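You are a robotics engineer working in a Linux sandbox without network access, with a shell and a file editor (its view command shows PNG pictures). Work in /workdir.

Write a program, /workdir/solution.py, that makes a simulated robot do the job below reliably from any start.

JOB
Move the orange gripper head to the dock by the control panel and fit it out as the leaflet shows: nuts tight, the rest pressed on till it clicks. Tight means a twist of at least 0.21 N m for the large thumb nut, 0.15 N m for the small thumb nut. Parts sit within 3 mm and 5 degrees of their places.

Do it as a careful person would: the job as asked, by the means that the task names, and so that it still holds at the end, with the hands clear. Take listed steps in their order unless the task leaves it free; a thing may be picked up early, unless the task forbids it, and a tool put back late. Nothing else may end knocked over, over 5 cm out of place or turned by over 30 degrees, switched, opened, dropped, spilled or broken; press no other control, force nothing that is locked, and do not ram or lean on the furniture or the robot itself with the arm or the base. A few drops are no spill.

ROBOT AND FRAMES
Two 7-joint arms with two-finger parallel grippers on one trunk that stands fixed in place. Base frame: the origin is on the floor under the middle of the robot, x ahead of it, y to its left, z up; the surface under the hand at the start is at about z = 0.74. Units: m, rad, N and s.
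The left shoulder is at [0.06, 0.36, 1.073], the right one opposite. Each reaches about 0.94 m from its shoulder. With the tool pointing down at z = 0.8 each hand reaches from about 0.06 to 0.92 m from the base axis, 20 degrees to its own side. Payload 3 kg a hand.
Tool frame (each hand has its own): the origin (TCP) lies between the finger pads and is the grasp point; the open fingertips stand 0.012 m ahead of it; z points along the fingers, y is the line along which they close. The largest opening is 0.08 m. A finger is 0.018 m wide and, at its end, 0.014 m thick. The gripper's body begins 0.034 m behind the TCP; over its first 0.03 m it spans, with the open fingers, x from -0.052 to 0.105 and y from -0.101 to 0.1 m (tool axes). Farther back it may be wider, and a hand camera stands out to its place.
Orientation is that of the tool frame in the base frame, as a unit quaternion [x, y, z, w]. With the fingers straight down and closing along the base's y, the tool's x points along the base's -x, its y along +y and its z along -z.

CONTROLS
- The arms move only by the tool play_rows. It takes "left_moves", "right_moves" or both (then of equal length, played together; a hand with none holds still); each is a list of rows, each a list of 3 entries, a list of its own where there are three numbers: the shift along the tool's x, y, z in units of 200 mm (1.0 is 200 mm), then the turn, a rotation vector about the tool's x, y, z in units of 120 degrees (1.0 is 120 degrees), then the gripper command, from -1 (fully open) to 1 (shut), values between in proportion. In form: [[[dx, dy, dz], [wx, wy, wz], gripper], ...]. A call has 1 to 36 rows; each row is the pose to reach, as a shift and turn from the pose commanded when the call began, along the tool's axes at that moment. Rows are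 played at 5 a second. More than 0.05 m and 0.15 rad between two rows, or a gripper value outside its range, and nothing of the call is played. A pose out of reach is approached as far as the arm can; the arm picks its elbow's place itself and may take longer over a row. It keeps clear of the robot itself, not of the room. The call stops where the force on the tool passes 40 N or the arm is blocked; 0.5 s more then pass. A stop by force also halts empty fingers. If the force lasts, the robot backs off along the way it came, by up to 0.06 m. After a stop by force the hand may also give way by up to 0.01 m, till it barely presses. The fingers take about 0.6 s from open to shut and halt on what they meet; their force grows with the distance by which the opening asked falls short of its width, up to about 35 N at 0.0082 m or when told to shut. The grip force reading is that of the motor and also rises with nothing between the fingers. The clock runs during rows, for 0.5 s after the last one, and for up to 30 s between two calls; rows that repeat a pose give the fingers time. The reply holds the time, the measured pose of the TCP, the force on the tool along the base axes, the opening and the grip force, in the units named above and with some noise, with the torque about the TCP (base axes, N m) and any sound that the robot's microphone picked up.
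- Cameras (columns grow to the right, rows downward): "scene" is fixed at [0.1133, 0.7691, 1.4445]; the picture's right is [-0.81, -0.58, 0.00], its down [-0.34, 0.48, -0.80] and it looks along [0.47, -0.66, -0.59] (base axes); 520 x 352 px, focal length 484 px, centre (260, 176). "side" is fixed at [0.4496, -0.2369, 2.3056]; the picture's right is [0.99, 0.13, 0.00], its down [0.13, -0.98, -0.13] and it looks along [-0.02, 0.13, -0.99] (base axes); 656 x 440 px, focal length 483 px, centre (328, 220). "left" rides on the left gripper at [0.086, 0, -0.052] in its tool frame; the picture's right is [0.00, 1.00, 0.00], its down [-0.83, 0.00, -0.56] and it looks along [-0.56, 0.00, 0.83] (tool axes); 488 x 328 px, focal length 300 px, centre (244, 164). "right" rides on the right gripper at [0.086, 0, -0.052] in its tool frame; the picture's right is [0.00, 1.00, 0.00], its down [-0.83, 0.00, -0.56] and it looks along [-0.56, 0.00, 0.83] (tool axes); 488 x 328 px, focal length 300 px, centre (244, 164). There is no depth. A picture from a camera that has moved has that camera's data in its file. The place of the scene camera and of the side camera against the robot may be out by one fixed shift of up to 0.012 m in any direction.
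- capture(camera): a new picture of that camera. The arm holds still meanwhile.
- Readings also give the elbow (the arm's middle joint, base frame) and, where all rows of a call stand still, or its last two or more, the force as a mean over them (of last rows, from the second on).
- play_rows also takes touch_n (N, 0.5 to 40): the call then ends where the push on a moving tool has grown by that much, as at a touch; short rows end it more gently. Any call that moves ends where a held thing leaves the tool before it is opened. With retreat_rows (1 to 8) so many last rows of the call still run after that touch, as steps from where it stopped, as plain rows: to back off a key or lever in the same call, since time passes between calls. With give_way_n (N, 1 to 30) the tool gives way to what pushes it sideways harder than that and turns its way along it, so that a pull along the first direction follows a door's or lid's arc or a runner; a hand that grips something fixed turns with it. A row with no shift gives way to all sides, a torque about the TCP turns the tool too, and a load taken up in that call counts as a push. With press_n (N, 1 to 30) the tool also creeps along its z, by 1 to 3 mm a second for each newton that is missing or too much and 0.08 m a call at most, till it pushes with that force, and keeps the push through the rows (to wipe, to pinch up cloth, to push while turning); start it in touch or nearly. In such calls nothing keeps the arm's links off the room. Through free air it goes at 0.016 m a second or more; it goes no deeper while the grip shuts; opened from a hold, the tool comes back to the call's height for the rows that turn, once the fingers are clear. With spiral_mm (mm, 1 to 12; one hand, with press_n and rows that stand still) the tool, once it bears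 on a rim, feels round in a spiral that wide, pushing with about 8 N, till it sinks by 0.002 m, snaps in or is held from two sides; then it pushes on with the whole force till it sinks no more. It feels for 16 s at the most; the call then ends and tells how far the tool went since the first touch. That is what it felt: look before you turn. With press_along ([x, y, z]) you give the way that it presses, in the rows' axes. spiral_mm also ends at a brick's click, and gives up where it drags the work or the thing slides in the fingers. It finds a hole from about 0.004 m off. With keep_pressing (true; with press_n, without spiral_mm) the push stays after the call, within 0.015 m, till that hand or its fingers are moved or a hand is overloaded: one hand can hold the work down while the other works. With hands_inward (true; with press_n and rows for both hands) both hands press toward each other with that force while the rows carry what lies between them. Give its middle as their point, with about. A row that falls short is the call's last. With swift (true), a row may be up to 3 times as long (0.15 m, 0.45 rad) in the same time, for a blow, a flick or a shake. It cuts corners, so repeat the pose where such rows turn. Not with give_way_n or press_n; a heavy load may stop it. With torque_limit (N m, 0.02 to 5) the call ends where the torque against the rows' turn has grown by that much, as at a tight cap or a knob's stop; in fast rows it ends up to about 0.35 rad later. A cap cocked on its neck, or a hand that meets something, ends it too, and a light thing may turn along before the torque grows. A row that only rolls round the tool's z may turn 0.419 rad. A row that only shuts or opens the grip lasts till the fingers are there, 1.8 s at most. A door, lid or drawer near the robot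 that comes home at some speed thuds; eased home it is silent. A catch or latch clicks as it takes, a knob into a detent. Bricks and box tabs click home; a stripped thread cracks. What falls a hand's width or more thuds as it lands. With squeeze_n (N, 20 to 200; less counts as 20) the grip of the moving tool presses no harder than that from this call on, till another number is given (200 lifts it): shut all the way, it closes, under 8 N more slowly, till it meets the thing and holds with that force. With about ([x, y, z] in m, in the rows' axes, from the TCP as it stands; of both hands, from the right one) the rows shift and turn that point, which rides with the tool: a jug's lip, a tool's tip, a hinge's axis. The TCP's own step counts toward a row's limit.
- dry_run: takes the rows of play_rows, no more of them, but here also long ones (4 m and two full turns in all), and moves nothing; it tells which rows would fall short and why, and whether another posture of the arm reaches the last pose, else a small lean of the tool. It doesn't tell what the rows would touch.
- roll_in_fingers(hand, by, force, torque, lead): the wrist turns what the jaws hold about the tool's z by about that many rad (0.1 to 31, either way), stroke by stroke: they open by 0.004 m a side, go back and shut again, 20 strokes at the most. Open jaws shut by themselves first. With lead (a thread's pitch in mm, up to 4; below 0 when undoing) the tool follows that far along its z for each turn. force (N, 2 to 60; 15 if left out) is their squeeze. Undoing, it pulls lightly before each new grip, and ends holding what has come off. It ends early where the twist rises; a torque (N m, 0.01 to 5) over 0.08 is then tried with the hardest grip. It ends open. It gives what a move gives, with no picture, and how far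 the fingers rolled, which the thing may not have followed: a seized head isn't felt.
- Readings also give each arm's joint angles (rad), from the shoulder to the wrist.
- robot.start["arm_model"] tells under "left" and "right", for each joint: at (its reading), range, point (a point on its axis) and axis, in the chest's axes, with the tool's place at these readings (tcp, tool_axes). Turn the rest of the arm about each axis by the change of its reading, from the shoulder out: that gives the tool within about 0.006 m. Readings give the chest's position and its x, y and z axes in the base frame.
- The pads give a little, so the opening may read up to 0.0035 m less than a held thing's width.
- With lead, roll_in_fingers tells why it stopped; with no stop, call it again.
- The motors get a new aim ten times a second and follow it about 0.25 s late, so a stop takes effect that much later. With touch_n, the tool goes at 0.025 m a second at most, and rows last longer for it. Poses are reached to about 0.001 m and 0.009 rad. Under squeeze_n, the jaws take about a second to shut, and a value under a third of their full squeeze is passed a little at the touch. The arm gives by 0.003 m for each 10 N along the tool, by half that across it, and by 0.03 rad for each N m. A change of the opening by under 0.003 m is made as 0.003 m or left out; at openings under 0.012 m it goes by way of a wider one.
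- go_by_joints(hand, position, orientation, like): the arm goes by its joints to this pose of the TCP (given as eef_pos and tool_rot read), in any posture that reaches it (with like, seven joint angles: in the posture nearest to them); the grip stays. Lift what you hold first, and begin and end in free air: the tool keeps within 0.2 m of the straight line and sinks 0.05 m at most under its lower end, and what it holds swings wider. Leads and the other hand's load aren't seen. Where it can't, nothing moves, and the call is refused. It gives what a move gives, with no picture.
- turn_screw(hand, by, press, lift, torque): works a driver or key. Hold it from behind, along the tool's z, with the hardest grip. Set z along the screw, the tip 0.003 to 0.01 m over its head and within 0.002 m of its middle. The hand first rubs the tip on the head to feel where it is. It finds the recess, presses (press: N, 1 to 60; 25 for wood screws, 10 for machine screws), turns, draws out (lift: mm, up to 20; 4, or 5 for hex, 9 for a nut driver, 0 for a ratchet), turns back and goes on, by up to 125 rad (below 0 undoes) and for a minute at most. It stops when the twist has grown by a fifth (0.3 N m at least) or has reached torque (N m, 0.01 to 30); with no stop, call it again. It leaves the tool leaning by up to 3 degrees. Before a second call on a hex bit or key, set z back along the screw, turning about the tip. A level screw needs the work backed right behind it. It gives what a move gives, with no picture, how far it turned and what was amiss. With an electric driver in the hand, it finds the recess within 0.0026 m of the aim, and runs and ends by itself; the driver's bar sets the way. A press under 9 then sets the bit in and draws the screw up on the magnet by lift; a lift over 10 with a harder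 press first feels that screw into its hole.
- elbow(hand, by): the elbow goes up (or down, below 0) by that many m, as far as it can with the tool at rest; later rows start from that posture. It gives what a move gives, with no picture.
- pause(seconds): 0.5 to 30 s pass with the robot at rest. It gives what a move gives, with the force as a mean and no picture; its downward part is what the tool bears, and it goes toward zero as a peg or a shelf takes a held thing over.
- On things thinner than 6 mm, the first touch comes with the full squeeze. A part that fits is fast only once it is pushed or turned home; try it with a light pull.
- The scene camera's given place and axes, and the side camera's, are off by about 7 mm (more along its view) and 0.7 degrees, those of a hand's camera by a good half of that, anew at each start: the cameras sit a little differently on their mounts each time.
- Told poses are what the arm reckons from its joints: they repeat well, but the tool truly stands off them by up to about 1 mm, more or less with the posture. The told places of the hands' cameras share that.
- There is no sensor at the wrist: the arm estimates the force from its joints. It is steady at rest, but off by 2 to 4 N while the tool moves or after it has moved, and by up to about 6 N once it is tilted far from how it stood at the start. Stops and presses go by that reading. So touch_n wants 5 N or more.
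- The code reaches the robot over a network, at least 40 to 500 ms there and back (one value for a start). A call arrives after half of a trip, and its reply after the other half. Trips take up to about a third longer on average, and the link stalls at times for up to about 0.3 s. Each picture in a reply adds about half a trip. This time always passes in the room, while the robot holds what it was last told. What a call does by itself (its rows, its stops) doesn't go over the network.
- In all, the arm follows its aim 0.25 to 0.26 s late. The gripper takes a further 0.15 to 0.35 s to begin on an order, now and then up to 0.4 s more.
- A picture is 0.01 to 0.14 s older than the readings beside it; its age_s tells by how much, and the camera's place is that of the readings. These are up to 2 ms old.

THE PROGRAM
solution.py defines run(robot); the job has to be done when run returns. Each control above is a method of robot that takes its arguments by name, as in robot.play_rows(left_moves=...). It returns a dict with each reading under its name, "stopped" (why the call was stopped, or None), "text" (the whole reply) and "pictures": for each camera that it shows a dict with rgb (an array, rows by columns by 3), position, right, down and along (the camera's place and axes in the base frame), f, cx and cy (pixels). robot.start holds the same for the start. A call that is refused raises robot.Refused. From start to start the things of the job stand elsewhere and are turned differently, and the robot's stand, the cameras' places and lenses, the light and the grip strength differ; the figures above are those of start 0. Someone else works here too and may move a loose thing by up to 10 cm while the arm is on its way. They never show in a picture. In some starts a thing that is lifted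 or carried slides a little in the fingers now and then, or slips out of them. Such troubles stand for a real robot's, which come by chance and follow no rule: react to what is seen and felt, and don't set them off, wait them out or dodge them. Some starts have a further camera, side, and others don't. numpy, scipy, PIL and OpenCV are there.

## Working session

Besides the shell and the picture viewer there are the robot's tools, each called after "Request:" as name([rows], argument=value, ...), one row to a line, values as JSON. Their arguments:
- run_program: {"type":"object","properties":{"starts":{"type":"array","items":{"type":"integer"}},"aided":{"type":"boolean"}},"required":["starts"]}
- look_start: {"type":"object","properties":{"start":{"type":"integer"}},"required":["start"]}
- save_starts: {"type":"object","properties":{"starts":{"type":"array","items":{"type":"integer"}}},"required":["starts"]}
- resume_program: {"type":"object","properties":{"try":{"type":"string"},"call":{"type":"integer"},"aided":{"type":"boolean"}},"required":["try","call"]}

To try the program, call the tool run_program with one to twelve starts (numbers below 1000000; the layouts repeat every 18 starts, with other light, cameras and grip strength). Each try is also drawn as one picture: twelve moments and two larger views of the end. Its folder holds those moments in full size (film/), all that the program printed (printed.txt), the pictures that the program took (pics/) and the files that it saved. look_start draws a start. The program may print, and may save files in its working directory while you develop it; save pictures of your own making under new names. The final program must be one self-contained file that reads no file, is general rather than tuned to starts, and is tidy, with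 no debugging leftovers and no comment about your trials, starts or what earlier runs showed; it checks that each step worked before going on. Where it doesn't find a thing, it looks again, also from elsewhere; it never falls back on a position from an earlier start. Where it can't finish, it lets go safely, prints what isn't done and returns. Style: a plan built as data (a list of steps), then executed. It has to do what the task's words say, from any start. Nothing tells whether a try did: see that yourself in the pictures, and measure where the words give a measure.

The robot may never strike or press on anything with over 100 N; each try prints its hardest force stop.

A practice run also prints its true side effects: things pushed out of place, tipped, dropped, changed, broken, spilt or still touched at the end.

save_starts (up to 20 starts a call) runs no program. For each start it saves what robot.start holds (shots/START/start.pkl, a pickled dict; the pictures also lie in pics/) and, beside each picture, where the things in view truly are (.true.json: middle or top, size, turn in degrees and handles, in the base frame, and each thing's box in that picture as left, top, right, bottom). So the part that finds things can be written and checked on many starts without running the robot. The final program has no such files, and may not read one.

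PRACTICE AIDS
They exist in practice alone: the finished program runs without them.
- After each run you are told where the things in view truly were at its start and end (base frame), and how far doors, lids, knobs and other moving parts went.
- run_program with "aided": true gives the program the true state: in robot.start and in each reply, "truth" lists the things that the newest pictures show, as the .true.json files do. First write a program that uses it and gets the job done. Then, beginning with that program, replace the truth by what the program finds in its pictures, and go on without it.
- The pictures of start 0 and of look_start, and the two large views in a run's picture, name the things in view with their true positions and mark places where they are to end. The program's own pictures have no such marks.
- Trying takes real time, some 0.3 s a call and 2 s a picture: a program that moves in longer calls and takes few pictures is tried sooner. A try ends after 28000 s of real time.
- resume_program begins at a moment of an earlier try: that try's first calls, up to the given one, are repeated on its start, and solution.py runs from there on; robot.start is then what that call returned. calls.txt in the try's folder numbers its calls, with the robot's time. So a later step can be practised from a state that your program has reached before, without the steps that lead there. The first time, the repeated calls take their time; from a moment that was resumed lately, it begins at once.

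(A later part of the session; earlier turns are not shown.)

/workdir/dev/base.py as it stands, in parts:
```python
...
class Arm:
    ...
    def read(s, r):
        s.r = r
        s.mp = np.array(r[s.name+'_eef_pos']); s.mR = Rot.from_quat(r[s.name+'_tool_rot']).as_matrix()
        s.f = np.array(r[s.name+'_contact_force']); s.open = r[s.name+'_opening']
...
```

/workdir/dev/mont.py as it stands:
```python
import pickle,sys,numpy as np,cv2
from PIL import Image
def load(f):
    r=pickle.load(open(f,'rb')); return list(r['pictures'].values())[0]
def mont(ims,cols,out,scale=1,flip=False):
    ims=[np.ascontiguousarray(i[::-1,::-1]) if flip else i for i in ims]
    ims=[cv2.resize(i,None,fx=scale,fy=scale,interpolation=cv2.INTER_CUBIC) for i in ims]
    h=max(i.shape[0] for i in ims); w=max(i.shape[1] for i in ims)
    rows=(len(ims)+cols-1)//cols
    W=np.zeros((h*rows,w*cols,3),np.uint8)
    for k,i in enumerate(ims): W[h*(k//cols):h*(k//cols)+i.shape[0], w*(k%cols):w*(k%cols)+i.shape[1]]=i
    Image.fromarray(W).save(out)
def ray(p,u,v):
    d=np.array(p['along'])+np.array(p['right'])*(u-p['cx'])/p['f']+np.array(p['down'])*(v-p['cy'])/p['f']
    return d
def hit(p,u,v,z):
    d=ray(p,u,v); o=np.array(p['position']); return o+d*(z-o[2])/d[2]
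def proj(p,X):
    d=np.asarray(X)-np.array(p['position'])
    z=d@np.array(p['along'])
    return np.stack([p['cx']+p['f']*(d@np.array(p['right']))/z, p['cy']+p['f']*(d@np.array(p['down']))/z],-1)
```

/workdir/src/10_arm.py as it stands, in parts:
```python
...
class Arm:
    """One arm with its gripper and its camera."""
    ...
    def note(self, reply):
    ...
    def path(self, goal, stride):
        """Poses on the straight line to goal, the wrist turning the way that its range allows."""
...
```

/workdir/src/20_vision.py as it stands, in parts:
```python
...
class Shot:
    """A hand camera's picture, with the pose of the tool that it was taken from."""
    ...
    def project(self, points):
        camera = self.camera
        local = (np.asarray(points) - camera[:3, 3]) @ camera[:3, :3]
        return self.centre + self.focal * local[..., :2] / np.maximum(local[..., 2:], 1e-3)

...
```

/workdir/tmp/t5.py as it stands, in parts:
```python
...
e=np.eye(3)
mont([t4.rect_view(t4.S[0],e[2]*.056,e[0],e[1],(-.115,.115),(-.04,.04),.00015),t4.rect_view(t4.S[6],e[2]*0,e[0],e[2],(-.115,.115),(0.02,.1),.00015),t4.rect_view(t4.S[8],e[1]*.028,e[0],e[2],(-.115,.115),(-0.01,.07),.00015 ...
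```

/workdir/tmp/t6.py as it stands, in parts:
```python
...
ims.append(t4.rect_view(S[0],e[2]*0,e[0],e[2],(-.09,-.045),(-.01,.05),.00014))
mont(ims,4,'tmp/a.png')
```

Request:
run_program(starts=[24,25,26,27,28,29,30,31,32,33,34,35], aided=true)

```text
start 24: the program ran to its end; ended at 19 s after 18 calls; force stops 0; side effects: none; picture: runs/007_start24/film.png
truly, at the start (base frame, m): orange gripper head middle [0.617, 0.302, 0.792], turned 96.0 degrees; gripper finger middle [0.544, -0.078, 0.754], turned 8.0 degrees; gripper finger middle [0.474, -0.393, 0.754], turned 133.0 degrees; large thumb nut middle [0.381, 0.088, 0.75], turned 71.0 degrees; large thumb nut middle [0.376, -0.069, 0.75], turned 21.0 degrees; small thumb nut middle [0.367, 0.023, 0.749], turned -93.0 degrees; small thumb nut middle [0.352, -0.124, 0.749], turned 104.0 degrees; yellow part pusher middle [0.475, 0.323, 0.76], turned 64.0 degrees; black finger tip middle [0.532, -0.288, 0.757], turned -54.0 degrees; black finger tip middle [0.501, -0.157, 0.757], turned -17.0 degrees; black finger tip middle [0.387, -0.313, 0.757], turned 58.0 degrees; black finger tip middle [0.603, -0.181, 0.757], turned 105.0 degrees; blue air coupling middle [0.406, -0.226, 0.757], turned 90.0 degrees; blue air coupling middle [0.598, -0.433, 0.757], turned -32.0 degrees; notebook middle [0.85, -0.25, 0.746], turned -82.0 degrees
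truly, at the end (base frame, m): orange gripper head middle [0.617, 0.302, 0.792], turned 96.0 degrees; gripper finger middle [0.544, -0.078, 0.754], turned 8.0 degrees; gripper finger middle [0.474, -0.393, 0.754], turned 133.0 degrees; large thumb nut middle [0.381, 0.088, 0.75], turned 71.0 degrees; large thumb nut middle [0.376, -0.069, 0.75], turned 21.0 degrees; small thumb nut middle [0.367, 0.023, 0.749], turned -93.0 degrees; small thumb nut middle [0.352, -0.124, 0.749], turned 104.0 degrees; yellow part pusher middle [0.475, 0.323, 0.76], turned 64.0 degrees; black finger tip middle [0.532, -0.288, 0.757], turned -54.0 degrees; black finger tip middle [0.501, -0.157, 0.757], turned -17.0 degrees; black finger tip middle [0.387, -0.313, 0.757], turned 58.0 degrees; black finger tip middle [0.603, -0.181, 0.757], turned 105.0 degrees; blue air coupling middle [0.406, -0.226, 0.757], turned 90.0 degrees; blue air coupling middle [0.598, -0.433, 0.757], turned -32.0 degrees
right 0.76 -0.36 [ 0.0013  0.0014 -0.0022] [ 0.004 -0.005  0.001]
right 0.6 -0.38 [-0.     -0.0004  0.0022] [-0.006  0.007  0.005]
18.9 28.94359517097473

start 25: the program ran to its end; ended at 25 s after 18 calls; force stops 0; side effects: none; picture: runs/007_start25/film.png
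truly, at the start (base frame, m): orange gripper head middle [0.566, 0.351, 0.792], turned -136.0 degrees; gripper finger middle [0.791, -0.146, 0.754], turned 177.0 degrees; gripper finger middle [0.739, -0.243, 0.754], turned 4.0 degrees; large thumb nut middle [0.573, -0.066, 0.75], turned 135.0 degrees; large thumb nut middle [0.474, -0.11, 0.75], turned -97.0 degrees; small thumb nut middle [0.776, 0.005, 0.749], turned 47.0 degrees; small thumb nut middle [0.71, -0.047, 0.749], turned 109.0 degrees; yellow part pusher middle [0.643, 0.037, 0.76], turned 176.0 degrees; black finger tip middle [0.621, -0.077, 0.757], turned -53.0 degrees; black finger tip middle [0.729, -0.173, 0.757], turned 39.0 degrees; black finger tip middle [0.543, 0.077, 0.757], turned 20.0 degrees; black finger tip middle [0.828, 0.04, 0.757], turned 114.0 degrees; blue air coupling middle [0.856, -0.212, 0.757], turned 122.0 degrees; blue air coupling middle [0.727, -0.12, 0.757], turned -97.0 degrees
truly, at the end (base frame, m): orange gripper head middle [0.566, 0.351, 0.792], turned -136.0 degrees; gripper finger middle [0.791, -0.146, 0.754], turned 177.0 degrees; gripper finger middle [0.739, -0.243, 0.754], turned 4.0 degrees; large thumb nut middle [0.573, -0.066, 0.75], turned 135.0 degrees; large thumb nut middle [0.474, -0.11, 0.75], turned -97.0 degrees; small thumb nut middle [0.776, 0.005, 0.749], turned 47.0 degrees; small thumb nut middle [0.71, -0.047, 0.749], turned 109.0 degrees; yellow part pusher middle [0.643, 0.037, 0.76], turned 176.0 degrees; black finger tip middle [0.621, -0.077, 0.757], turned -53.0 degrees; black finger tip middle [0.729, -0.173, 0.757], turned 39.0 degrees; black finger tip middle [0.543, 0.077, 0.757], turned 20.0 degrees; black finger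 tip middle [0.828, 0.04, 0.757], turned 114.0 degrees; blue air coupling middle [0.856, -0.212, 0.757], turned 122.0 degrees; blue air coupling middle [0.727, -0.12, 0.757], turned -97.0 degrees
24.4 27.75772976875305

start 26: the program ran to its end; ended at 21 s after 18 calls; force stops 0; side effects: none; picture: runs/007_start26/film.png
truly, at the start (base frame, m): orange gripper head middle [0.587, 0.362, 0.795], turned 61.0 degrees; gripper finger middle [0.722, -0.352, 0.754], turned -124.0 degrees; gripper finger middle [0.753, -0.135, 0.754], turned -157.0 degrees; large thumb nut middle [0.489, -0.008, 0.75], turned -15.0 degrees; large thumb nut middle [0.489, -0.1, 0.75], turned 17.0 degrees; small thumb nut middle [0.559, -0.106, 0.749], turned -92.0 degrees; small thumb nut middle [0.483, -0.173, 0.749], turned 81.0 degrees; yellow part pusher middle [0.503, 0.188, 0.76], turned -52.0 degrees; black finger tip middle [0.736, -0.273, 0.757], turned -54.0 degrees; black finger tip middle [0.574, -0.2, 0.757], turned 164.0 degrees; black finger tip middle [0.681, -0.091, 0.757], turned 51.0 degrees; black finger tip middle [0.505, -0.229, 0.757], turned -27.0 degrees; blue air coupling middle [0.441, -0.217, 0.757], turned 93.0 degrees; blue air coupling middle [0.642, -0.135, 0.757], turned -118.0 degrees; leaflet middle [0.898, 0.335, 0.873], turned -101.0 degrees
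truly, at the end (base frame, m): orange gripper head middle [0.587, 0.362, 0.795], turned 61.0 degrees; gripper finger middle [0.722, -0.352, 0.754], turned -124.0 degrees; gripper finger middle [0.753, -0.135, 0.754], turned -157.0 degrees; large thumb nut middle [0.489, -0.008, 0.75], turned -15.0 degrees; large thumb nut middle [0.489, -0.1, 0.75], turned 17.0 degrees; small thumb nut middle [0.559, -0.106, 0.749], turned -92.0 degrees; small thumb nut middle [0.483, -0.173, 0.749], turned 81.0 degrees; yellow part pusher middle [0.503, 0.188, 0.76], turned -52.0 degrees; black finger tip middle [0.736, -0.273, 0.757], turned -54.0 degrees; black finger tip middle [0.574, -0.2, 0.757], turned 164.0 degrees; black finger tip middle [0.681, -0.091, 0.757], turned 51.0 degrees; black finger tip middle [0.505, -0.229, 0.757], turned -27.0 degrees; blue air coupling middle [0.441, -0.217, 0.757], turned 93.0 degrees; blue air coupling middle [0.642, -0.135, 0.757], turned -118.0 degrees
right 0.74 -0.05 [ 0.0015  0.0016 -0.0002] [-0.003 -0.005  0.003]
20.5 29.675453186035156

start 27: the program ran to its end; ended at 22 s after 18 calls; force stops 0; side effects: none; picture: runs/007_start27/film.png
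truly, at the start (base frame, m): orange gripper head middle [0.437, 0.403, 0.791], turned 143.0 degrees; gripper finger middle [0.577, -0.179, 0.754], turned 177.0 degrees; gripper finger middle [0.431, -0.294, 0.754], turned 103.0 degrees; large thumb nut middle [0.316, -0.041, 0.75], turned 123.0 degrees; large thumb nut middle [0.329, -0.205, 0.75], turned -53.0 degrees; small thumb nut middle [0.374, -0.101, 0.749], turned -83.0 degrees; small thumb nut middle [0.457, -0.217, 0.749], turned 102.0 degrees; yellow part pusher middle [0.399, -0.187, 0.76], turned 136.0 degrees; black finger tip middle [0.615, -0.487, 0.757], turned -155.0 degrees; black finger tip middle [0.592, -0.437, 0.757], turned 154.0 degrees; black finger tip middle [0.276, -0.291, 0.757], turned 171.0 degrees; black finger tip middle [0.43, -0.401, 0.757], turned 46.0 degrees; blue air coupling middle [0.558, -0.3, 0.757], turned 161.0 degrees; blue air coupling middle [0.469, -0.163, 0.757], turned -58.0 degrees; leaflet middle [0.793, 0.363, 0.873], turned -90.0 degrees; notebook middle [0.8, -0.35, 0.746], turned -82.0 degrees
truly, at the end (base frame, m): orange gripper head middle [0.437, 0.403, 0.791], turned 143.0 degrees; gripper finger middle [0.577, -0.179, 0.754], turned 177.0 degrees; gripper finger middle [0.431, -0.294, 0.754], turned 103.0 degrees; large thumb nut middle [0.316, -0.041, 0.75], turned 123.0 degrees; large thumb nut middle [0.329, -0.205, 0.75], turned -53.0 degrees; small thumb nut middle [0.374, -0.101, 0.749], turned -83.0 degrees; small thumb nut middle [0.457, -0.217, 0.749], turned 102.0 degrees; yellow part pusher middle [0.399, -0.187, 0.76], turned 136.0 degrees; black finger tip middle [0.615, -0.487, 0.757], turned -155.0 degrees; black finger tip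 middle [0.592, -0.437, 0.757], turned 154.0 degrees; black finger tip middle [0.276, -0.291, 0.757], turned 171.0 degrees; black finger tip middle [0.43, -0.401, 0.757], turned 46.0 degrees; blue air coupling middle [0.558, -0.3, 0.757], turned 161.0 degrees; blue air coupling middle [0.469, -0.163, 0.757], turned -58.0 degrees
22.0 26.173145532608032

start 28: the program ran to its end; ended at 22 s after 18 calls; force stops 0; side effects: none; picture: runs/007_start28/film.png
truly, at the start (base frame, m): orange gripper head middle [0.482, 0.273, 0.795], turned 41.0 degrees; gripper finger middle [0.377, -0.187, 0.754], turned -158.0 degrees; gripper finger middle [0.497, -0.439, 0.754], turned 69.0 degrees; large thumb nut middle [0.459, -0.226, 0.75], turned 122.0 degrees; large thumb nut middle [0.36, -0.277, 0.75], turned -174.0 degrees; small thumb nut middle [0.516, -0.231, 0.749], turned -27.0 degrees; small thumb nut middle [0.51, -0.296, 0.749], turned 84.0 degrees; yellow part pusher middle [0.477, 0.105, 0.76], turned 33.0 degrees; black finger tip middle [0.665, -0.052, 0.757], turned -94.0 degrees; black finger tip middle [0.647, -0.332, 0.757], turned 164.0 degrees; black finger tip middle [0.382, -0.326, 0.757], turned 118.0 degrees; black finger tip middle [0.638, -0.39, 0.757], turned 92.0 degrees; blue air coupling middle [0.399, -0.386, 0.757], turned 37.0 degrees; blue air coupling middle [0.587, -0.369, 0.757], turned -79.0 degrees; notebook middle [0.85, -0.35, 0.746], turned -82.0 degrees; leaflet middle [0.77, 0.347, 0.873], turned -86.0 degrees
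truly, at the end (base frame, m): orange gripper head middle [0.482, 0.273, 0.795], turned 41.0 degrees; gripper finger middle [0.377, -0.187, 0.754], turned -158.0 degrees; gripper finger middle [0.497, -0.439, 0.754], turned 69.0 degrees; large thumb nut middle [0.459, -0.226, 0.75], turned 122.0 degrees; large thumb nut middle [0.36, -0.277, 0.75], turned -174.0 degrees; small thumb nut middle [0.516, -0.231, 0.749], turned -27.0 degrees; small thumb nut middle [0.51, -0.296, 0.749], turned 84.0 degrees; yellow part pusher middle [0.477, 0.105, 0.76], turned 33.0 degrees; black finger tip middle [0.647, -0.332, 0.757], turned 164.0 degrees; black finger tip middle [0.382, -0.326, 0.757], turned 118.0 degrees; black finger tip middle [0.638, -0.39, 0.757], turned 92.0 degrees; blue air coupling middle [0.399, -0.386, 0.757], turned 37.0 degrees; blue air coupling middle [0.587, -0.369, 0.757], turned -79.0 degrees
right 0.76 -0.36 [ 0.0005  0.001  -0.0025] [ 0.001 -0.007  0.002]
21.9 30.153733015060425

start 29: the program ran to its end; ended at 18 s after 18 calls; force stops 0; side effects: none; picture: runs/007_start29/film.png
truly, at the start (base frame, m): orange gripper head middle [0.615, 0.481, 0.793], turned -13.0 degrees; gripper finger middle [0.602, -0.057, 0.754], turned -55.0 degrees; gripper finger middle [0.433, 0.033, 0.754], turned 9.0 degrees; large thumb nut middle [0.495, -0.032, 0.75], turned -5.0 degrees; large thumb nut middle [0.481, -0.098, 0.75], turned -163.0 degrees; small thumb nut middle [0.53, -0.08, 0.749], turned -90.0 degrees; small thumb nut middle [0.495, -0.198, 0.749], turned -133.0 degrees; yellow part pusher middle [0.47, 0.18, 0.76], turned -32.0 degrees; black finger tip middle [0.351, 0.084, 0.757], turned -109.0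 degrees; black finger tip middle [0.714, -0.244, 0.757], turned 138.0 degrees; black finger tip middle [0.384, -0.04, 0.757], turned -90.0 degrees; black finger tip middle [0.595, -0.339, 0.757], turned 118.0 degrees; blue air coupling middle [0.605, -0.157, 0.757], turned 158.0 degrees; blue air coupling middle [0.554, -0.255, 0.757], turned -84.0 degrees; notebook middle [0.9, -0.25, 0.746], turned -82.0 degrees; two-way radio middle [0.95, -0.41, 0.832], turned -105.0 degrees
truly, at the end (base frame, m): orange gripper head middle [0.615, 0.481, 0.793], turned -13.0 degrees; gripper finger middle [0.602, -0.057, 0.754], turned -55.0 degrees; gripper finger middle [0.433, 0.033, 0.754], turned 9.0 degrees; large thumb nut middle [0.495, -0.032, 0.75], turned -5.0 degrees; large thumb nut middle [0.481, -0.098, 0.75], turned -163.0 degrees; small thumb nut middle [0.53, -0.08, 0.749], turned -90.0 degrees; small thumb nut middle [0.495, -0.198, 0.749], turned -133.0 degrees; yellow part pusher middle [0.47, 0.18, 0.76], turned -32.0 degrees; black finger tip middle [0.351, 0.084, 0.757], turned -109.0 degrees; black finger tip middle [0.714, -0.244, 0.757], turned 138.0 degrees; black finger tip middle [0.384, -0.04, 0.757], turned -90.0 degrees; black finger tip middle [0.595, -0.339, 0.757], turned 118.0 degrees; blue air coupling middle [0.605, -0.157, 0.757], turned 158.0 degrees; blue air coupling middle [0.554, -0.255, 0.757], turned -84.0 degrees
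right 0.76 -0.36 [-0.0014  0.0014 -0.0005] [-0.005 -0.001 -0.01 ]
18.4 27.654623985290527

start 30: the program ran to its end; ended at 20 s after 18 calls; force stops 0; side effects: none; picture: runs/007_start30/film.png
truly, at the start (base frame, m): orange gripper head middle [0.574, 0.343, 0.793], turned -115.0 degrees; gripper finger middle [0.586, -0.207, 0.754], turned 80.0 degrees; gripper finger middle [0.723, -0.515, 0.754], turned -129.0 degrees; large thumb nut middle [0.413, -0.041, 0.75], turned -110.0 degrees; large thumb nut middle [0.586, -0.287, 0.75], turned 48.0 degrees; small thumb nut middle [0.475, -0.204, 0.749], turned -143.0 degrees; small thumb nut middle [0.409, -0.211, 0.749], turned -30.0 degrees; yellow part pusher middle [0.545, 0.085, 0.76], turned 16.0 degrees; black finger tip middle [0.659, -0.32, 0.757], turned 174.0 degrees; black finger tip middle [0.627, -0.419, 0.757], turned -27.0 degrees; black finger tip middle [0.73, -0.355, 0.757], turned -65.0 degrees; black finger tip middle [0.399, -0.461, 0.757], turned 129.0 degrees; blue air coupling middle [0.76, -0.292, 0.757], turned 177.0 degrees; blue air coupling middle [0.542, -0.44, 0.757], turned 21.0 degrees; leaflet middle [0.888, 0.286, 0.873], turned -97.0 degrees
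truly, at the end (base frame, m): orange gripper head middle [0.574, 0.343, 0.793], turned -115.0 degrees; gripper finger middle [0.586, -0.207, 0.754], turned 80.0 degrees; gripper finger middle [0.723, -0.515, 0.754], turned -129.0 degrees; large thumb nut middle [0.413, -0.041, 0.75], turned -110.0 degrees; large thumb nut middle [0.586, -0.287, 0.75], turned 48.0 degrees; small thumb nut middle [0.475, -0.204, 0.749], turned -143.0 degrees; small thumb nut middle [0.409, -0.211, 0.749], turned -30.0 degrees; yellow part pusher middle [0.545, 0.085, 0.76], turned 16.0 degrees; black finger tip middle [0.659, -0.32, 0.757], turned 174.0 degrees; black finger tip middle [0.627, -0.419, 0.757], turned -27.0 degrees; black finger tip middle [0.73, -0.355, 0.757], turned -65.0 degrees; black finger tip middle [0.399, -0.461, 0.757], turned 129.0 degrees; blue air coupling middle [0.76, -0.292, 0.757], turned 177.0 degrees; blue air coupling middle [0.542, -0.44, 0.757], turned 21.0 degrees
right 0.58 -0.05 [-0.0008 -0.002  -0.0004] [-0.006  0.004  0.   ]
19.5 31.245593309402466

start 31: the program ran to its end; ended at 23 s after 18 calls; force stops 0; side effects: none; picture: runs/007_start31/film.png
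truly, at the start (base frame, m): orange gripper head middle [0.649, 0.198, 0.794], turned -94.0 degrees; gripper finger middle [0.685, -0.481, 0.754], turned 8.0 degrees; gripper finger middle [0.647, -0.368, 0.754], turned 161.0 degrees; large thumb nut middle [0.418, -0.255, 0.75], turned 139.0 degrees; large thumb nut middle [0.45, -0.341, 0.75], turned -64.0 degrees; small thumb nut middle [0.554, -0.135, 0.749], turned -37.0 degrees; small thumb nut middle [0.46, -0.201, 0.749], turned -97.0 degrees; yellow part pusher middle [0.415, -0.034, 0.76], turned 169.0 degrees; black finger tip middle [0.635, -0.184, 0.757], turned -112.0 degrees; black finger tip middle [0.537, -0.503, 0.757], turned -69.0 degrees; black finger tip middle [0.585, -0.248, 0.757], turned -101.0 degrees; black finger tip middle [0.415, -0.429, 0.757], turned -51.0 degrees; blue air coupling middle [0.611, -0.137, 0.757], turned 170.0 degrees; blue air coupling middle [0.524, -0.389, 0.757], turned 141.0 degrees
truly, at the end (base frame, m): orange gripper head middle [0.649, 0.198, 0.794], turned -94.0 degrees; gripper finger middle [0.685, -0.481, 0.754], turned 8.0 degrees; gripper finger middle [0.647, -0.368, 0.754], turned 161.0 degrees; large thumb nut middle [0.418, -0.255, 0.75], turned 139.0 degrees; large thumb nut middle [0.45, -0.341, 0.75], turned -64.0 degrees; small thumb nut middle [0.554, -0.135, 0.749], turned -37.0 degrees; small thumb nut middle [0.46, -0.201, 0.749], turned -97.0 degrees; black finger tip middle [0.635, -0.184, 0.757], turned -112.0 degrees; black finger tip middle [0.537, -0.503, 0.757], turned -69.0 degrees; black finger tip middle [0.585, -0.248, 0.757], turned -101.0 degrees; black finger tip middle [0.415, -0.429, 0.757], turned -51.0 degrees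; blue air coupling middle [0.611, -0.137, 0.757], turned 170.0 degrees; blue air coupling middle [0.524, -0.389, 0.757], turned 141.0 degrees
23.1 31.715611219406128

start 32: the program ran to its end; ended at 20 s after 18 calls; force stops 0; side effects: none; picture: runs/007_start32/film.png
truly, at the start (base frame, m): orange gripper head middle [0.505, 0.419, 0.795], turned 104.0 degrees; gripper finger middle [0.612, -0.147, 0.754], turned -21.0 degrees; gripper finger middle [0.538, -0.449, 0.754], turned 125.0 degrees; large thumb nut middle [0.399, -0.079, 0.75], turned 70.0 degrees; large thumb nut middle [0.502, -0.274, 0.75], turned -155.0 degrees; small thumb nut middle [0.582, -0.072, 0.749], turned -66.0 degrees; small thumb nut middle [0.494, -0.218, 0.749], turned 101.0 degrees; yellow part pusher middle [0.584, 0.175, 0.76], turned 144.0 degrees; black finger tip middle [0.709, -0.122, 0.757], turned -77.0 degrees; black finger tip middle [0.716, -0.183, 0.757], turned 16.0 degrees; black finger tip middle [0.605, -0.298, 0.757], turned 72.0 degrees; black finger tip middle [0.772, -0.435, 0.757], turned 63.0 degrees; blue air coupling middle [0.466, -0.101, 0.757], turned 63.0 degrees; blue air coupling middle [0.546, -0.2, 0.757], turned -27.0 degrees; leaflet middle [0.831, 0.347, 0.873], turned -87.0 degrees
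truly, at the end (base frame, m): orange gripper head middle [0.505, 0.419, 0.795], turned 104.0 degrees; gripper finger middle [0.612, -0.147, 0.754], turned -21.0 degrees; gripper finger middle [0.538, -0.449, 0.754], turned 125.0 degrees; large thumb nut middle [0.399, -0.079, 0.75], turned 70.0 degrees; large thumb nut middle [0.502, -0.274, 0.75], turned -155.0 degrees; small thumb nut middle [0.582, -0.072, 0.749], turned -66.0 degrees; small thumb nut middle [0.494, -0.218, 0.749], turned 101.0 degrees; yellow part pusher middle [0.584, 0.175, 0.76], turned 144.0 degrees; black finger tip middle [0.709, -0.122, 0.757], turned -77.0 degrees; black finger tip middle [0.716, -0.183, 0.757], turned 16.0 degrees; black finger tip middle [0.605, -0.298, 0.757], turned 72.0 degrees; black finger tip middle [0.772, -0.435, 0.757], turned 63.0 degrees; blue air coupling middle [0.466, -0.101, 0.757], turned 63.0 degrees; blue air coupling middle [0.546, -0.2, 0.757], turned -27.0 degrees
right 0.76 -0.36 [-0.0001  0.0002 -0.0023] [-0.002 -0.005 -0.001]
20.2 24.968189001083374

start 33: the program ran to its end; ended at 18 s after 18 calls; force stops 0; side effects: none; picture: runs/007_start33/film.png
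truly, at the start (base frame, m): orange gripper head middle [0.511, 0.315, 0.795], turned -6.0 degrees; gripper finger middle [0.588, -0.392, 0.754], turned 124.0 degrees; gripper finger middle [0.707, -0.081, 0.754], turned 177.0 degrees; large thumb nut middle [0.433, -0.029, 0.75], turned -130.0 degrees; large thumb nut middle [0.607, -0.28, 0.75], turned 160.0 degrees; small thumb nut middle [0.633, -0.137, 0.749], turned -161.0 degrees; small thumb nut middle [0.421, -0.138, 0.749], turned -15.0 degrees; yellow part pusher middle [0.476, 0.073, 0.76], turned -113.0 degrees; black finger tip middle [0.679, -0.332, 0.757], turned -114.0 degrees; black finger tip middle [0.408, -0.338, 0.757], turned 148.0 degrees; black finger tip middle [0.484, -0.103, 0.757], turned -138.0 degrees; black finger tip middle [0.676, -0.283, 0.757], turned -85.0 degrees; blue air coupling middle [0.39, -0.246, 0.757], turned 176.0 degrees; blue air coupling middle [0.523, -0.171, 0.757], turned 114.0 degrees
truly, at the end (base frame, m): orange gripper head middle [0.511, 0.315, 0.795], turned -6.0 degrees; gripper finger middle [0.588, -0.392, 0.754], turned 124.0 degrees; gripper finger middle [0.707, -0.081, 0.754], turned 177.0 degrees; large thumb nut middle [0.433, -0.029, 0.75], turned -130.0 degrees; large thumb nut middle [0.607, -0.28, 0.75], turned 160.0 degrees; small thumb nut middle [0.633, -0.137, 0.749], turned -161.0 degrees; small thumb nut middle [0.421, -0.138, 0.749], turned -15.0 degrees; yellow part pusher middle [0.476, 0.073, 0.76], turned -113.0 degrees; black finger tip middle [0.679, -0.332, 0.757], turned -114.0 degrees; black finger tip middle [0.408, -0.338, 0.757], turned 148.0 degrees; black finger tip middle [0.484, -0.103, 0.757], turned -138.0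 degrees; black finger tip middle [0.676, -0.283, 0.757], turned -85.0 degrees; blue air coupling middle [0.39, -0.246, 0.757], turned 176.0 degrees; blue air coupling middle [0.523, -0.171, 0.757], turned 114.0 degrees
18.2 28.38999581336975

start 34: the program ran to its end; ended at 21 s after 18 calls; force stops 0; side effects: none; picture: runs/007_start34/film.png
truly, at the start (base frame, m): orange gripper head middle [0.757, 0.476, 0.794], turned -85.0 degrees; gripper finger middle [0.716, -0.011, 0.754], turned -140.0 degrees; gripper finger middle [0.721, -0.197, 0.754], turned 86.0 degrees; large thumb nut middle [0.54, -0.075, 0.75], turned -118.0 degrees; large thumb nut middle [0.61, -0.188, 0.75], turned -9.0 degrees; small thumb nut middle [0.52, 0.065, 0.749], turned -68.0 degrees; small thumb nut middle [0.663, -0.118, 0.749], turned -10.0 degrees; yellow part pusher middle [0.798, 0.101, 0.76], turned 57.0 degrees; black finger tip middle [0.59, -0.263, 0.757], turned 154.0 degrees; black finger tip middle [0.532, -0.198, 0.757], turned -176.0 degrees; black finger tip middle [0.536, -0.291, 0.757], turned -167.0 degrees; black finger tip middle [0.623, -0.071, 0.757], turned 146.0 degrees; blue air coupling middle [0.591, -0.016, 0.757], turned 30.0 degrees; blue air coupling middle [0.517, -0.158, 0.757], turned 140.0 degrees
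truly, at the end (base frame, m): orange gripper head middle [0.757, 0.476, 0.794], turned -85.0 degrees; gripper finger middle [0.716, -0.011, 0.754], turned -140.0 degrees; gripper finger middle [0.721, -0.197, 0.754], turned 86.0 degrees; large thumb nut middle [0.54, -0.075, 0.75], turned -118.0 degrees; large thumb nut middle [0.61, -0.188, 0.75], turned -9.0 degrees; small thumb nut middle [0.52, 0.065, 0.749], turned -68.0 degrees; small thumb nut middle [0.663, -0.118, 0.749], turned -10.0 degrees; yellow part pusher middle [0.798, 0.101, 0.76], turned 57.0 degrees; black finger tip middle [0.59, -0.263, 0.757], turned 154.0 degrees; black finger tip middle [0.532, -0.198, 0.757], turned -176.0 degrees; black finger tip middle [0.536, -0.291, 0.757], turned -167.0 degrees; black finger tip middle [0.623, -0.071, 0.757], turned 146.0 degrees; blue air coupling middle [0.591, -0.016, 0.757], turned 30.0 degrees; blue air coupling middle [0.517, -0.158, 0.757], turned 140.0 degrees
21.3 31.984063386917114

start 35: the program ran to its end; ended at 28 s after 18 calls; force stops 0; side effects: none; picture: runs/007_start35/film.png
truly, at the start (base frame, m): orange gripper head middle [0.635, 0.159, 0.792], turned -43.0 degrees; gripper finger middle [0.698, -0.464, 0.754], turned 4.0 degrees; gripper finger middle [0.528, -0.205, 0.754], turned 74.0 degrees; large thumb nut middle [0.408, -0.244, 0.75], turned -7.0 degrees; large thumb nut middle [0.401, -0.4, 0.75], turned 116.0 degrees; small thumb nut middle [0.649, -0.315, 0.749], turned -75.0 degrees; small thumb nut middle [0.579, -0.361, 0.749], turned 18.0 degrees; yellow part pusher middle [0.422, -0.137, 0.76], turned -13.0 degrees; black finger tip middle [0.567, -0.27, 0.757], turned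 111.0 degrees; black finger tip middle [0.535, -0.427, 0.757], turned -13.0 degrees; black finger tip middle [0.588, -0.516, 0.757], turned 29.0 degrees; black finger tip middle [0.452, -0.382, 0.757], turned -80.0 degrees; blue air coupling middle [0.683, -0.181, 0.757], turned -49.0 degrees; blue air coupling middle [0.628, -0.503, 0.757], turned -157.0 degrees
truly, at the end (base frame, m): orange gripper head middle [0.635, 0.159, 0.792], turned -43.0 degrees; gripper finger middle [0.698, -0.464, 0.754], turned 4.0 degrees; gripper finger middle [0.528, -0.205, 0.754], turned 74.0 degrees; large thumb nut middle [0.408, -0.244, 0.75], turned -7.0 degrees; large thumb nut middle [0.401, -0.4, 0.75], turned 116.0 degrees; small thumb nut middle [0.649, -0.315, 0.749], turned -75.0 degrees; small thumb nut middle [0.579, -0.361, 0.749], turned 18.0 degrees; yellow part pusher middle [0.422, -0.137, 0.76], turned -13.0 degrees; black finger tip middle [0.567, -0.27, 0.757], turned 111.0 degrees; black finger tip middle [0.535, -0.427, 0.757], turned -13.0 degrees; black finger tip middle [0.588, -0.516, 0.757], turned 29.0 degrees; black finger tip middle [0.452, -0.382, 0.757], turned -80.0 degrees; blue air coupling middle [0.683, -0.181, 0.757], turned -49.0 degrees; blue air coupling middle [0.628, -0.503, 0.757], turned -157.0 degrees
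27.6 31.24925184249878
```

```bash
cd /workdir; ls -l --time-style=full-iso runs/007*/log.pkl; cat runs/007*/printed.txt
```

```text
-rw-r--r-- 1 agent agent 6288110 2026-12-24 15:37:06.373848363 +0000 runs/007_start24/log.pkl
-rw-r--r-- 1 agent agent 6286112 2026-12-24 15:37:50.309042942 +0000 runs/007_start25/log.pkl
-rw-r--r-- 1 agent agent 6286923 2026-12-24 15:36:27.720771836 +0000 runs/007_start26/log.pkl
-rw-r--r-- 1 agent agent 6288470 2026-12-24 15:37:51.918268339 +0000 runs/007_start27/log.pkl
-rw-r--r-- 1 agent agent 6288425 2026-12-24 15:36:27.009799316 +0000 runs/007_start28/log.pkl
-rw-r--r-- 1 agent agent 6288354 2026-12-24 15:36:23.977569928 +0000 runs/007_start29/log.pkl
-rw-r--r-- 1 agent agent 6286483 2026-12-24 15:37:08.379326391 +0000 runs/007_start30/log.pkl
-rw-r--r-- 1 agent agent 6287394 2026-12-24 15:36:28.285850038 +0000 runs/007_start31/log.pkl
-rw-r--r-- 1 agent agent 6286906 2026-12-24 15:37:51.149623244 +0000 runs/007_start32/log.pkl
-rw-r--r-- 1 agent agent 6286934 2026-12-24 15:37:07.433132102 +0000 runs/007_start33/log.pkl
-rw-r--r-- 1 agent agent 6285903 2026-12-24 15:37:10.742333623 +0000 runs/007_start34/log.pkl
-rw-r--r-- 1 agent agent 6287078 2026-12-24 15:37:53.866387632 +0000 runs/007_start35/log.pkl
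right 0.76 -0.36 [ 0.0013  0.0014 -0.0022] [ 0.004 -0.005  0.001]
right 0.6 -0.38 [-0.     -0.0004  0.0022] [-0.006  0.007  0.005]
18.9 28.94359517097473
24.4 27.75772976875305
right 0.74 -0.05 [ 0.0015  0.0016 -0.0002] [-0.003 -0.005  0.003]
20.5 29.675453186035156
22.0 26.173145532608032
right 0.76 -0.36 [ 0.0005  0.001  -0.0025] [ 0.001 -0.007  0.002]
21.9 30.153733015060425
right 0.76 -0.36 [-0.0014  0.0014 -0.0005] [-0.005 -0.001 -0.01 ]
18.4 27.654623985290527
right 0.58 -0.05 [-0.0008 -0.002  -0.0004] [-0.006  0.004  0.   ]
19.5 31.245593309402466
23.1 31.715611219406128
right 0.76 -0.36 [-0.0001  0.0002 -0.0023] [-0.002 -0.005 -0.001]
20.2 24.968189001083374
18.2 28.38999581336975
21.3 31.984063386917114
27.6 31.24925184249878
```

```bash
cd /workdir; cat > dev/off.py <<'E'
"""offline helpers: load the sources, replay logs"""
import glob,pickle,sys,os,json,time
sys.path.insert(0,'/workdir/dev')
from mont import mont
for _f in sorted(glob.glob('/workdir/src/*.py')): exec(compile(open(_f).read(),_f,'exec'))
np.set_printoptions(precision=4,suppress=True,linewidth=170)
def readlog(d):
    out=[]
    with open(d+'/log.pkl','rb') as f:
        while True:
            try: out.append(pickle.load(f))
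            except (EOFError,pickle.UnpicklingError): return out
class Fake: pass
def shots_of(d):
    log=readlog(d); rb=Fake(); rb.start=log[0][2]
    arms={n:Arm(rb,n) for n in('left','right')}; shots=[]
    for i,(name,kw,r) in enumerate(log[1:],1):
        if name=='capture' and kw['camera'] in arms:
            s=Shot(r['pictures'][kw['camera']],arms[kw['camera']]); s.call=i; s.truth=r.get('truth'); shots.append(s)
        elif name=='mount': arms[kw['arm']].mount=r
        elif isinstance(r,dict) and 'left_eef_pos' in r:
            for a in arms.values(): a.note(r)
    return arms,shots,log
def truth_of(start):
    things={}
    for f in glob.glob(f'/workdir/shots/{start%18}/pics/*.true.json'):
        for x in json.load(open(f))['things']: things[(x['name'],tuple(x['centre']))]=x
    return list(things.values())
def rundir(n,s): return glob.glob(f'/workdir/runs/{n:03d}_start{s}')[0]
SV=lambda s: rundir(6 if s<24 else 7,s)
def dots(s,pts,scale=2,crop=True,im=None,color=(0,255,0)):
    if im is None: im=cv2.resize(s.rgb.astype(np.uint8),None,fx=scale,fy=scale,interpolation=cv2.INTER_CUBIC)
    uv=(s.project(pts[:,:3])+.5)*scale-.5
    for u in uv:
        if np.abs(u).max()<1e4: cv2.circle(im,tuple((u*16).round().astype(int).tolist()),14,color,-1,cv2.LINE_AA,4)
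    if crop:
        lo=np.maximum(uv.min(0)-30,0).astype(int); hi=(uv.max(0)+30).astype(int); im=im[lo[1]:hi[1],lo[0]:hi[0]]
    return im
E
cat > tmp/t7.py <<'E'
exec(open('dev/off.py').read())
ims=[]
for st in range(18,36):
    arms,S,log=shots_of(SV(st))
    X,Y=np.meshgrid(np.arange(1.0,.2,-.002),np.arange(.65,-.68,-.002),indexing='ij')
    P=np.dstack([X,Y,0*X+.75]); best=np.full(X.shape,1e9); im=np.zeros(X.shape+(3,),np.uint8)
    for s in S:
        uv=s.project(P).astype(np.float32); d=np.hypot((uv[...,0]-244)*.6,uv[...,1]-150)
        ok=(uv[...,0]>0)&(uv[...,0]<487)&(uv[...,1]>0)&(uv[...,1]<327)&~((uv[...,1]>260)&(abs(uv[...,0]-244)>105))&(d<best)
        im[ok]=cv2.remap(s.rgb,uv[...,0],uv[...,1],cv2.INTER_LINEAR)[ok]; best[ok]=d[ok]
    cv2.putText(im,str(st),(5,20),0,.7,(255,255,0),2); ims.append(im)
mont(ims[:9],3,'tmp/a.png'); mont(ims[9:],3,'tmp/b.png')
E
python3 tmp/t7.py
```

```text
(no output)
```

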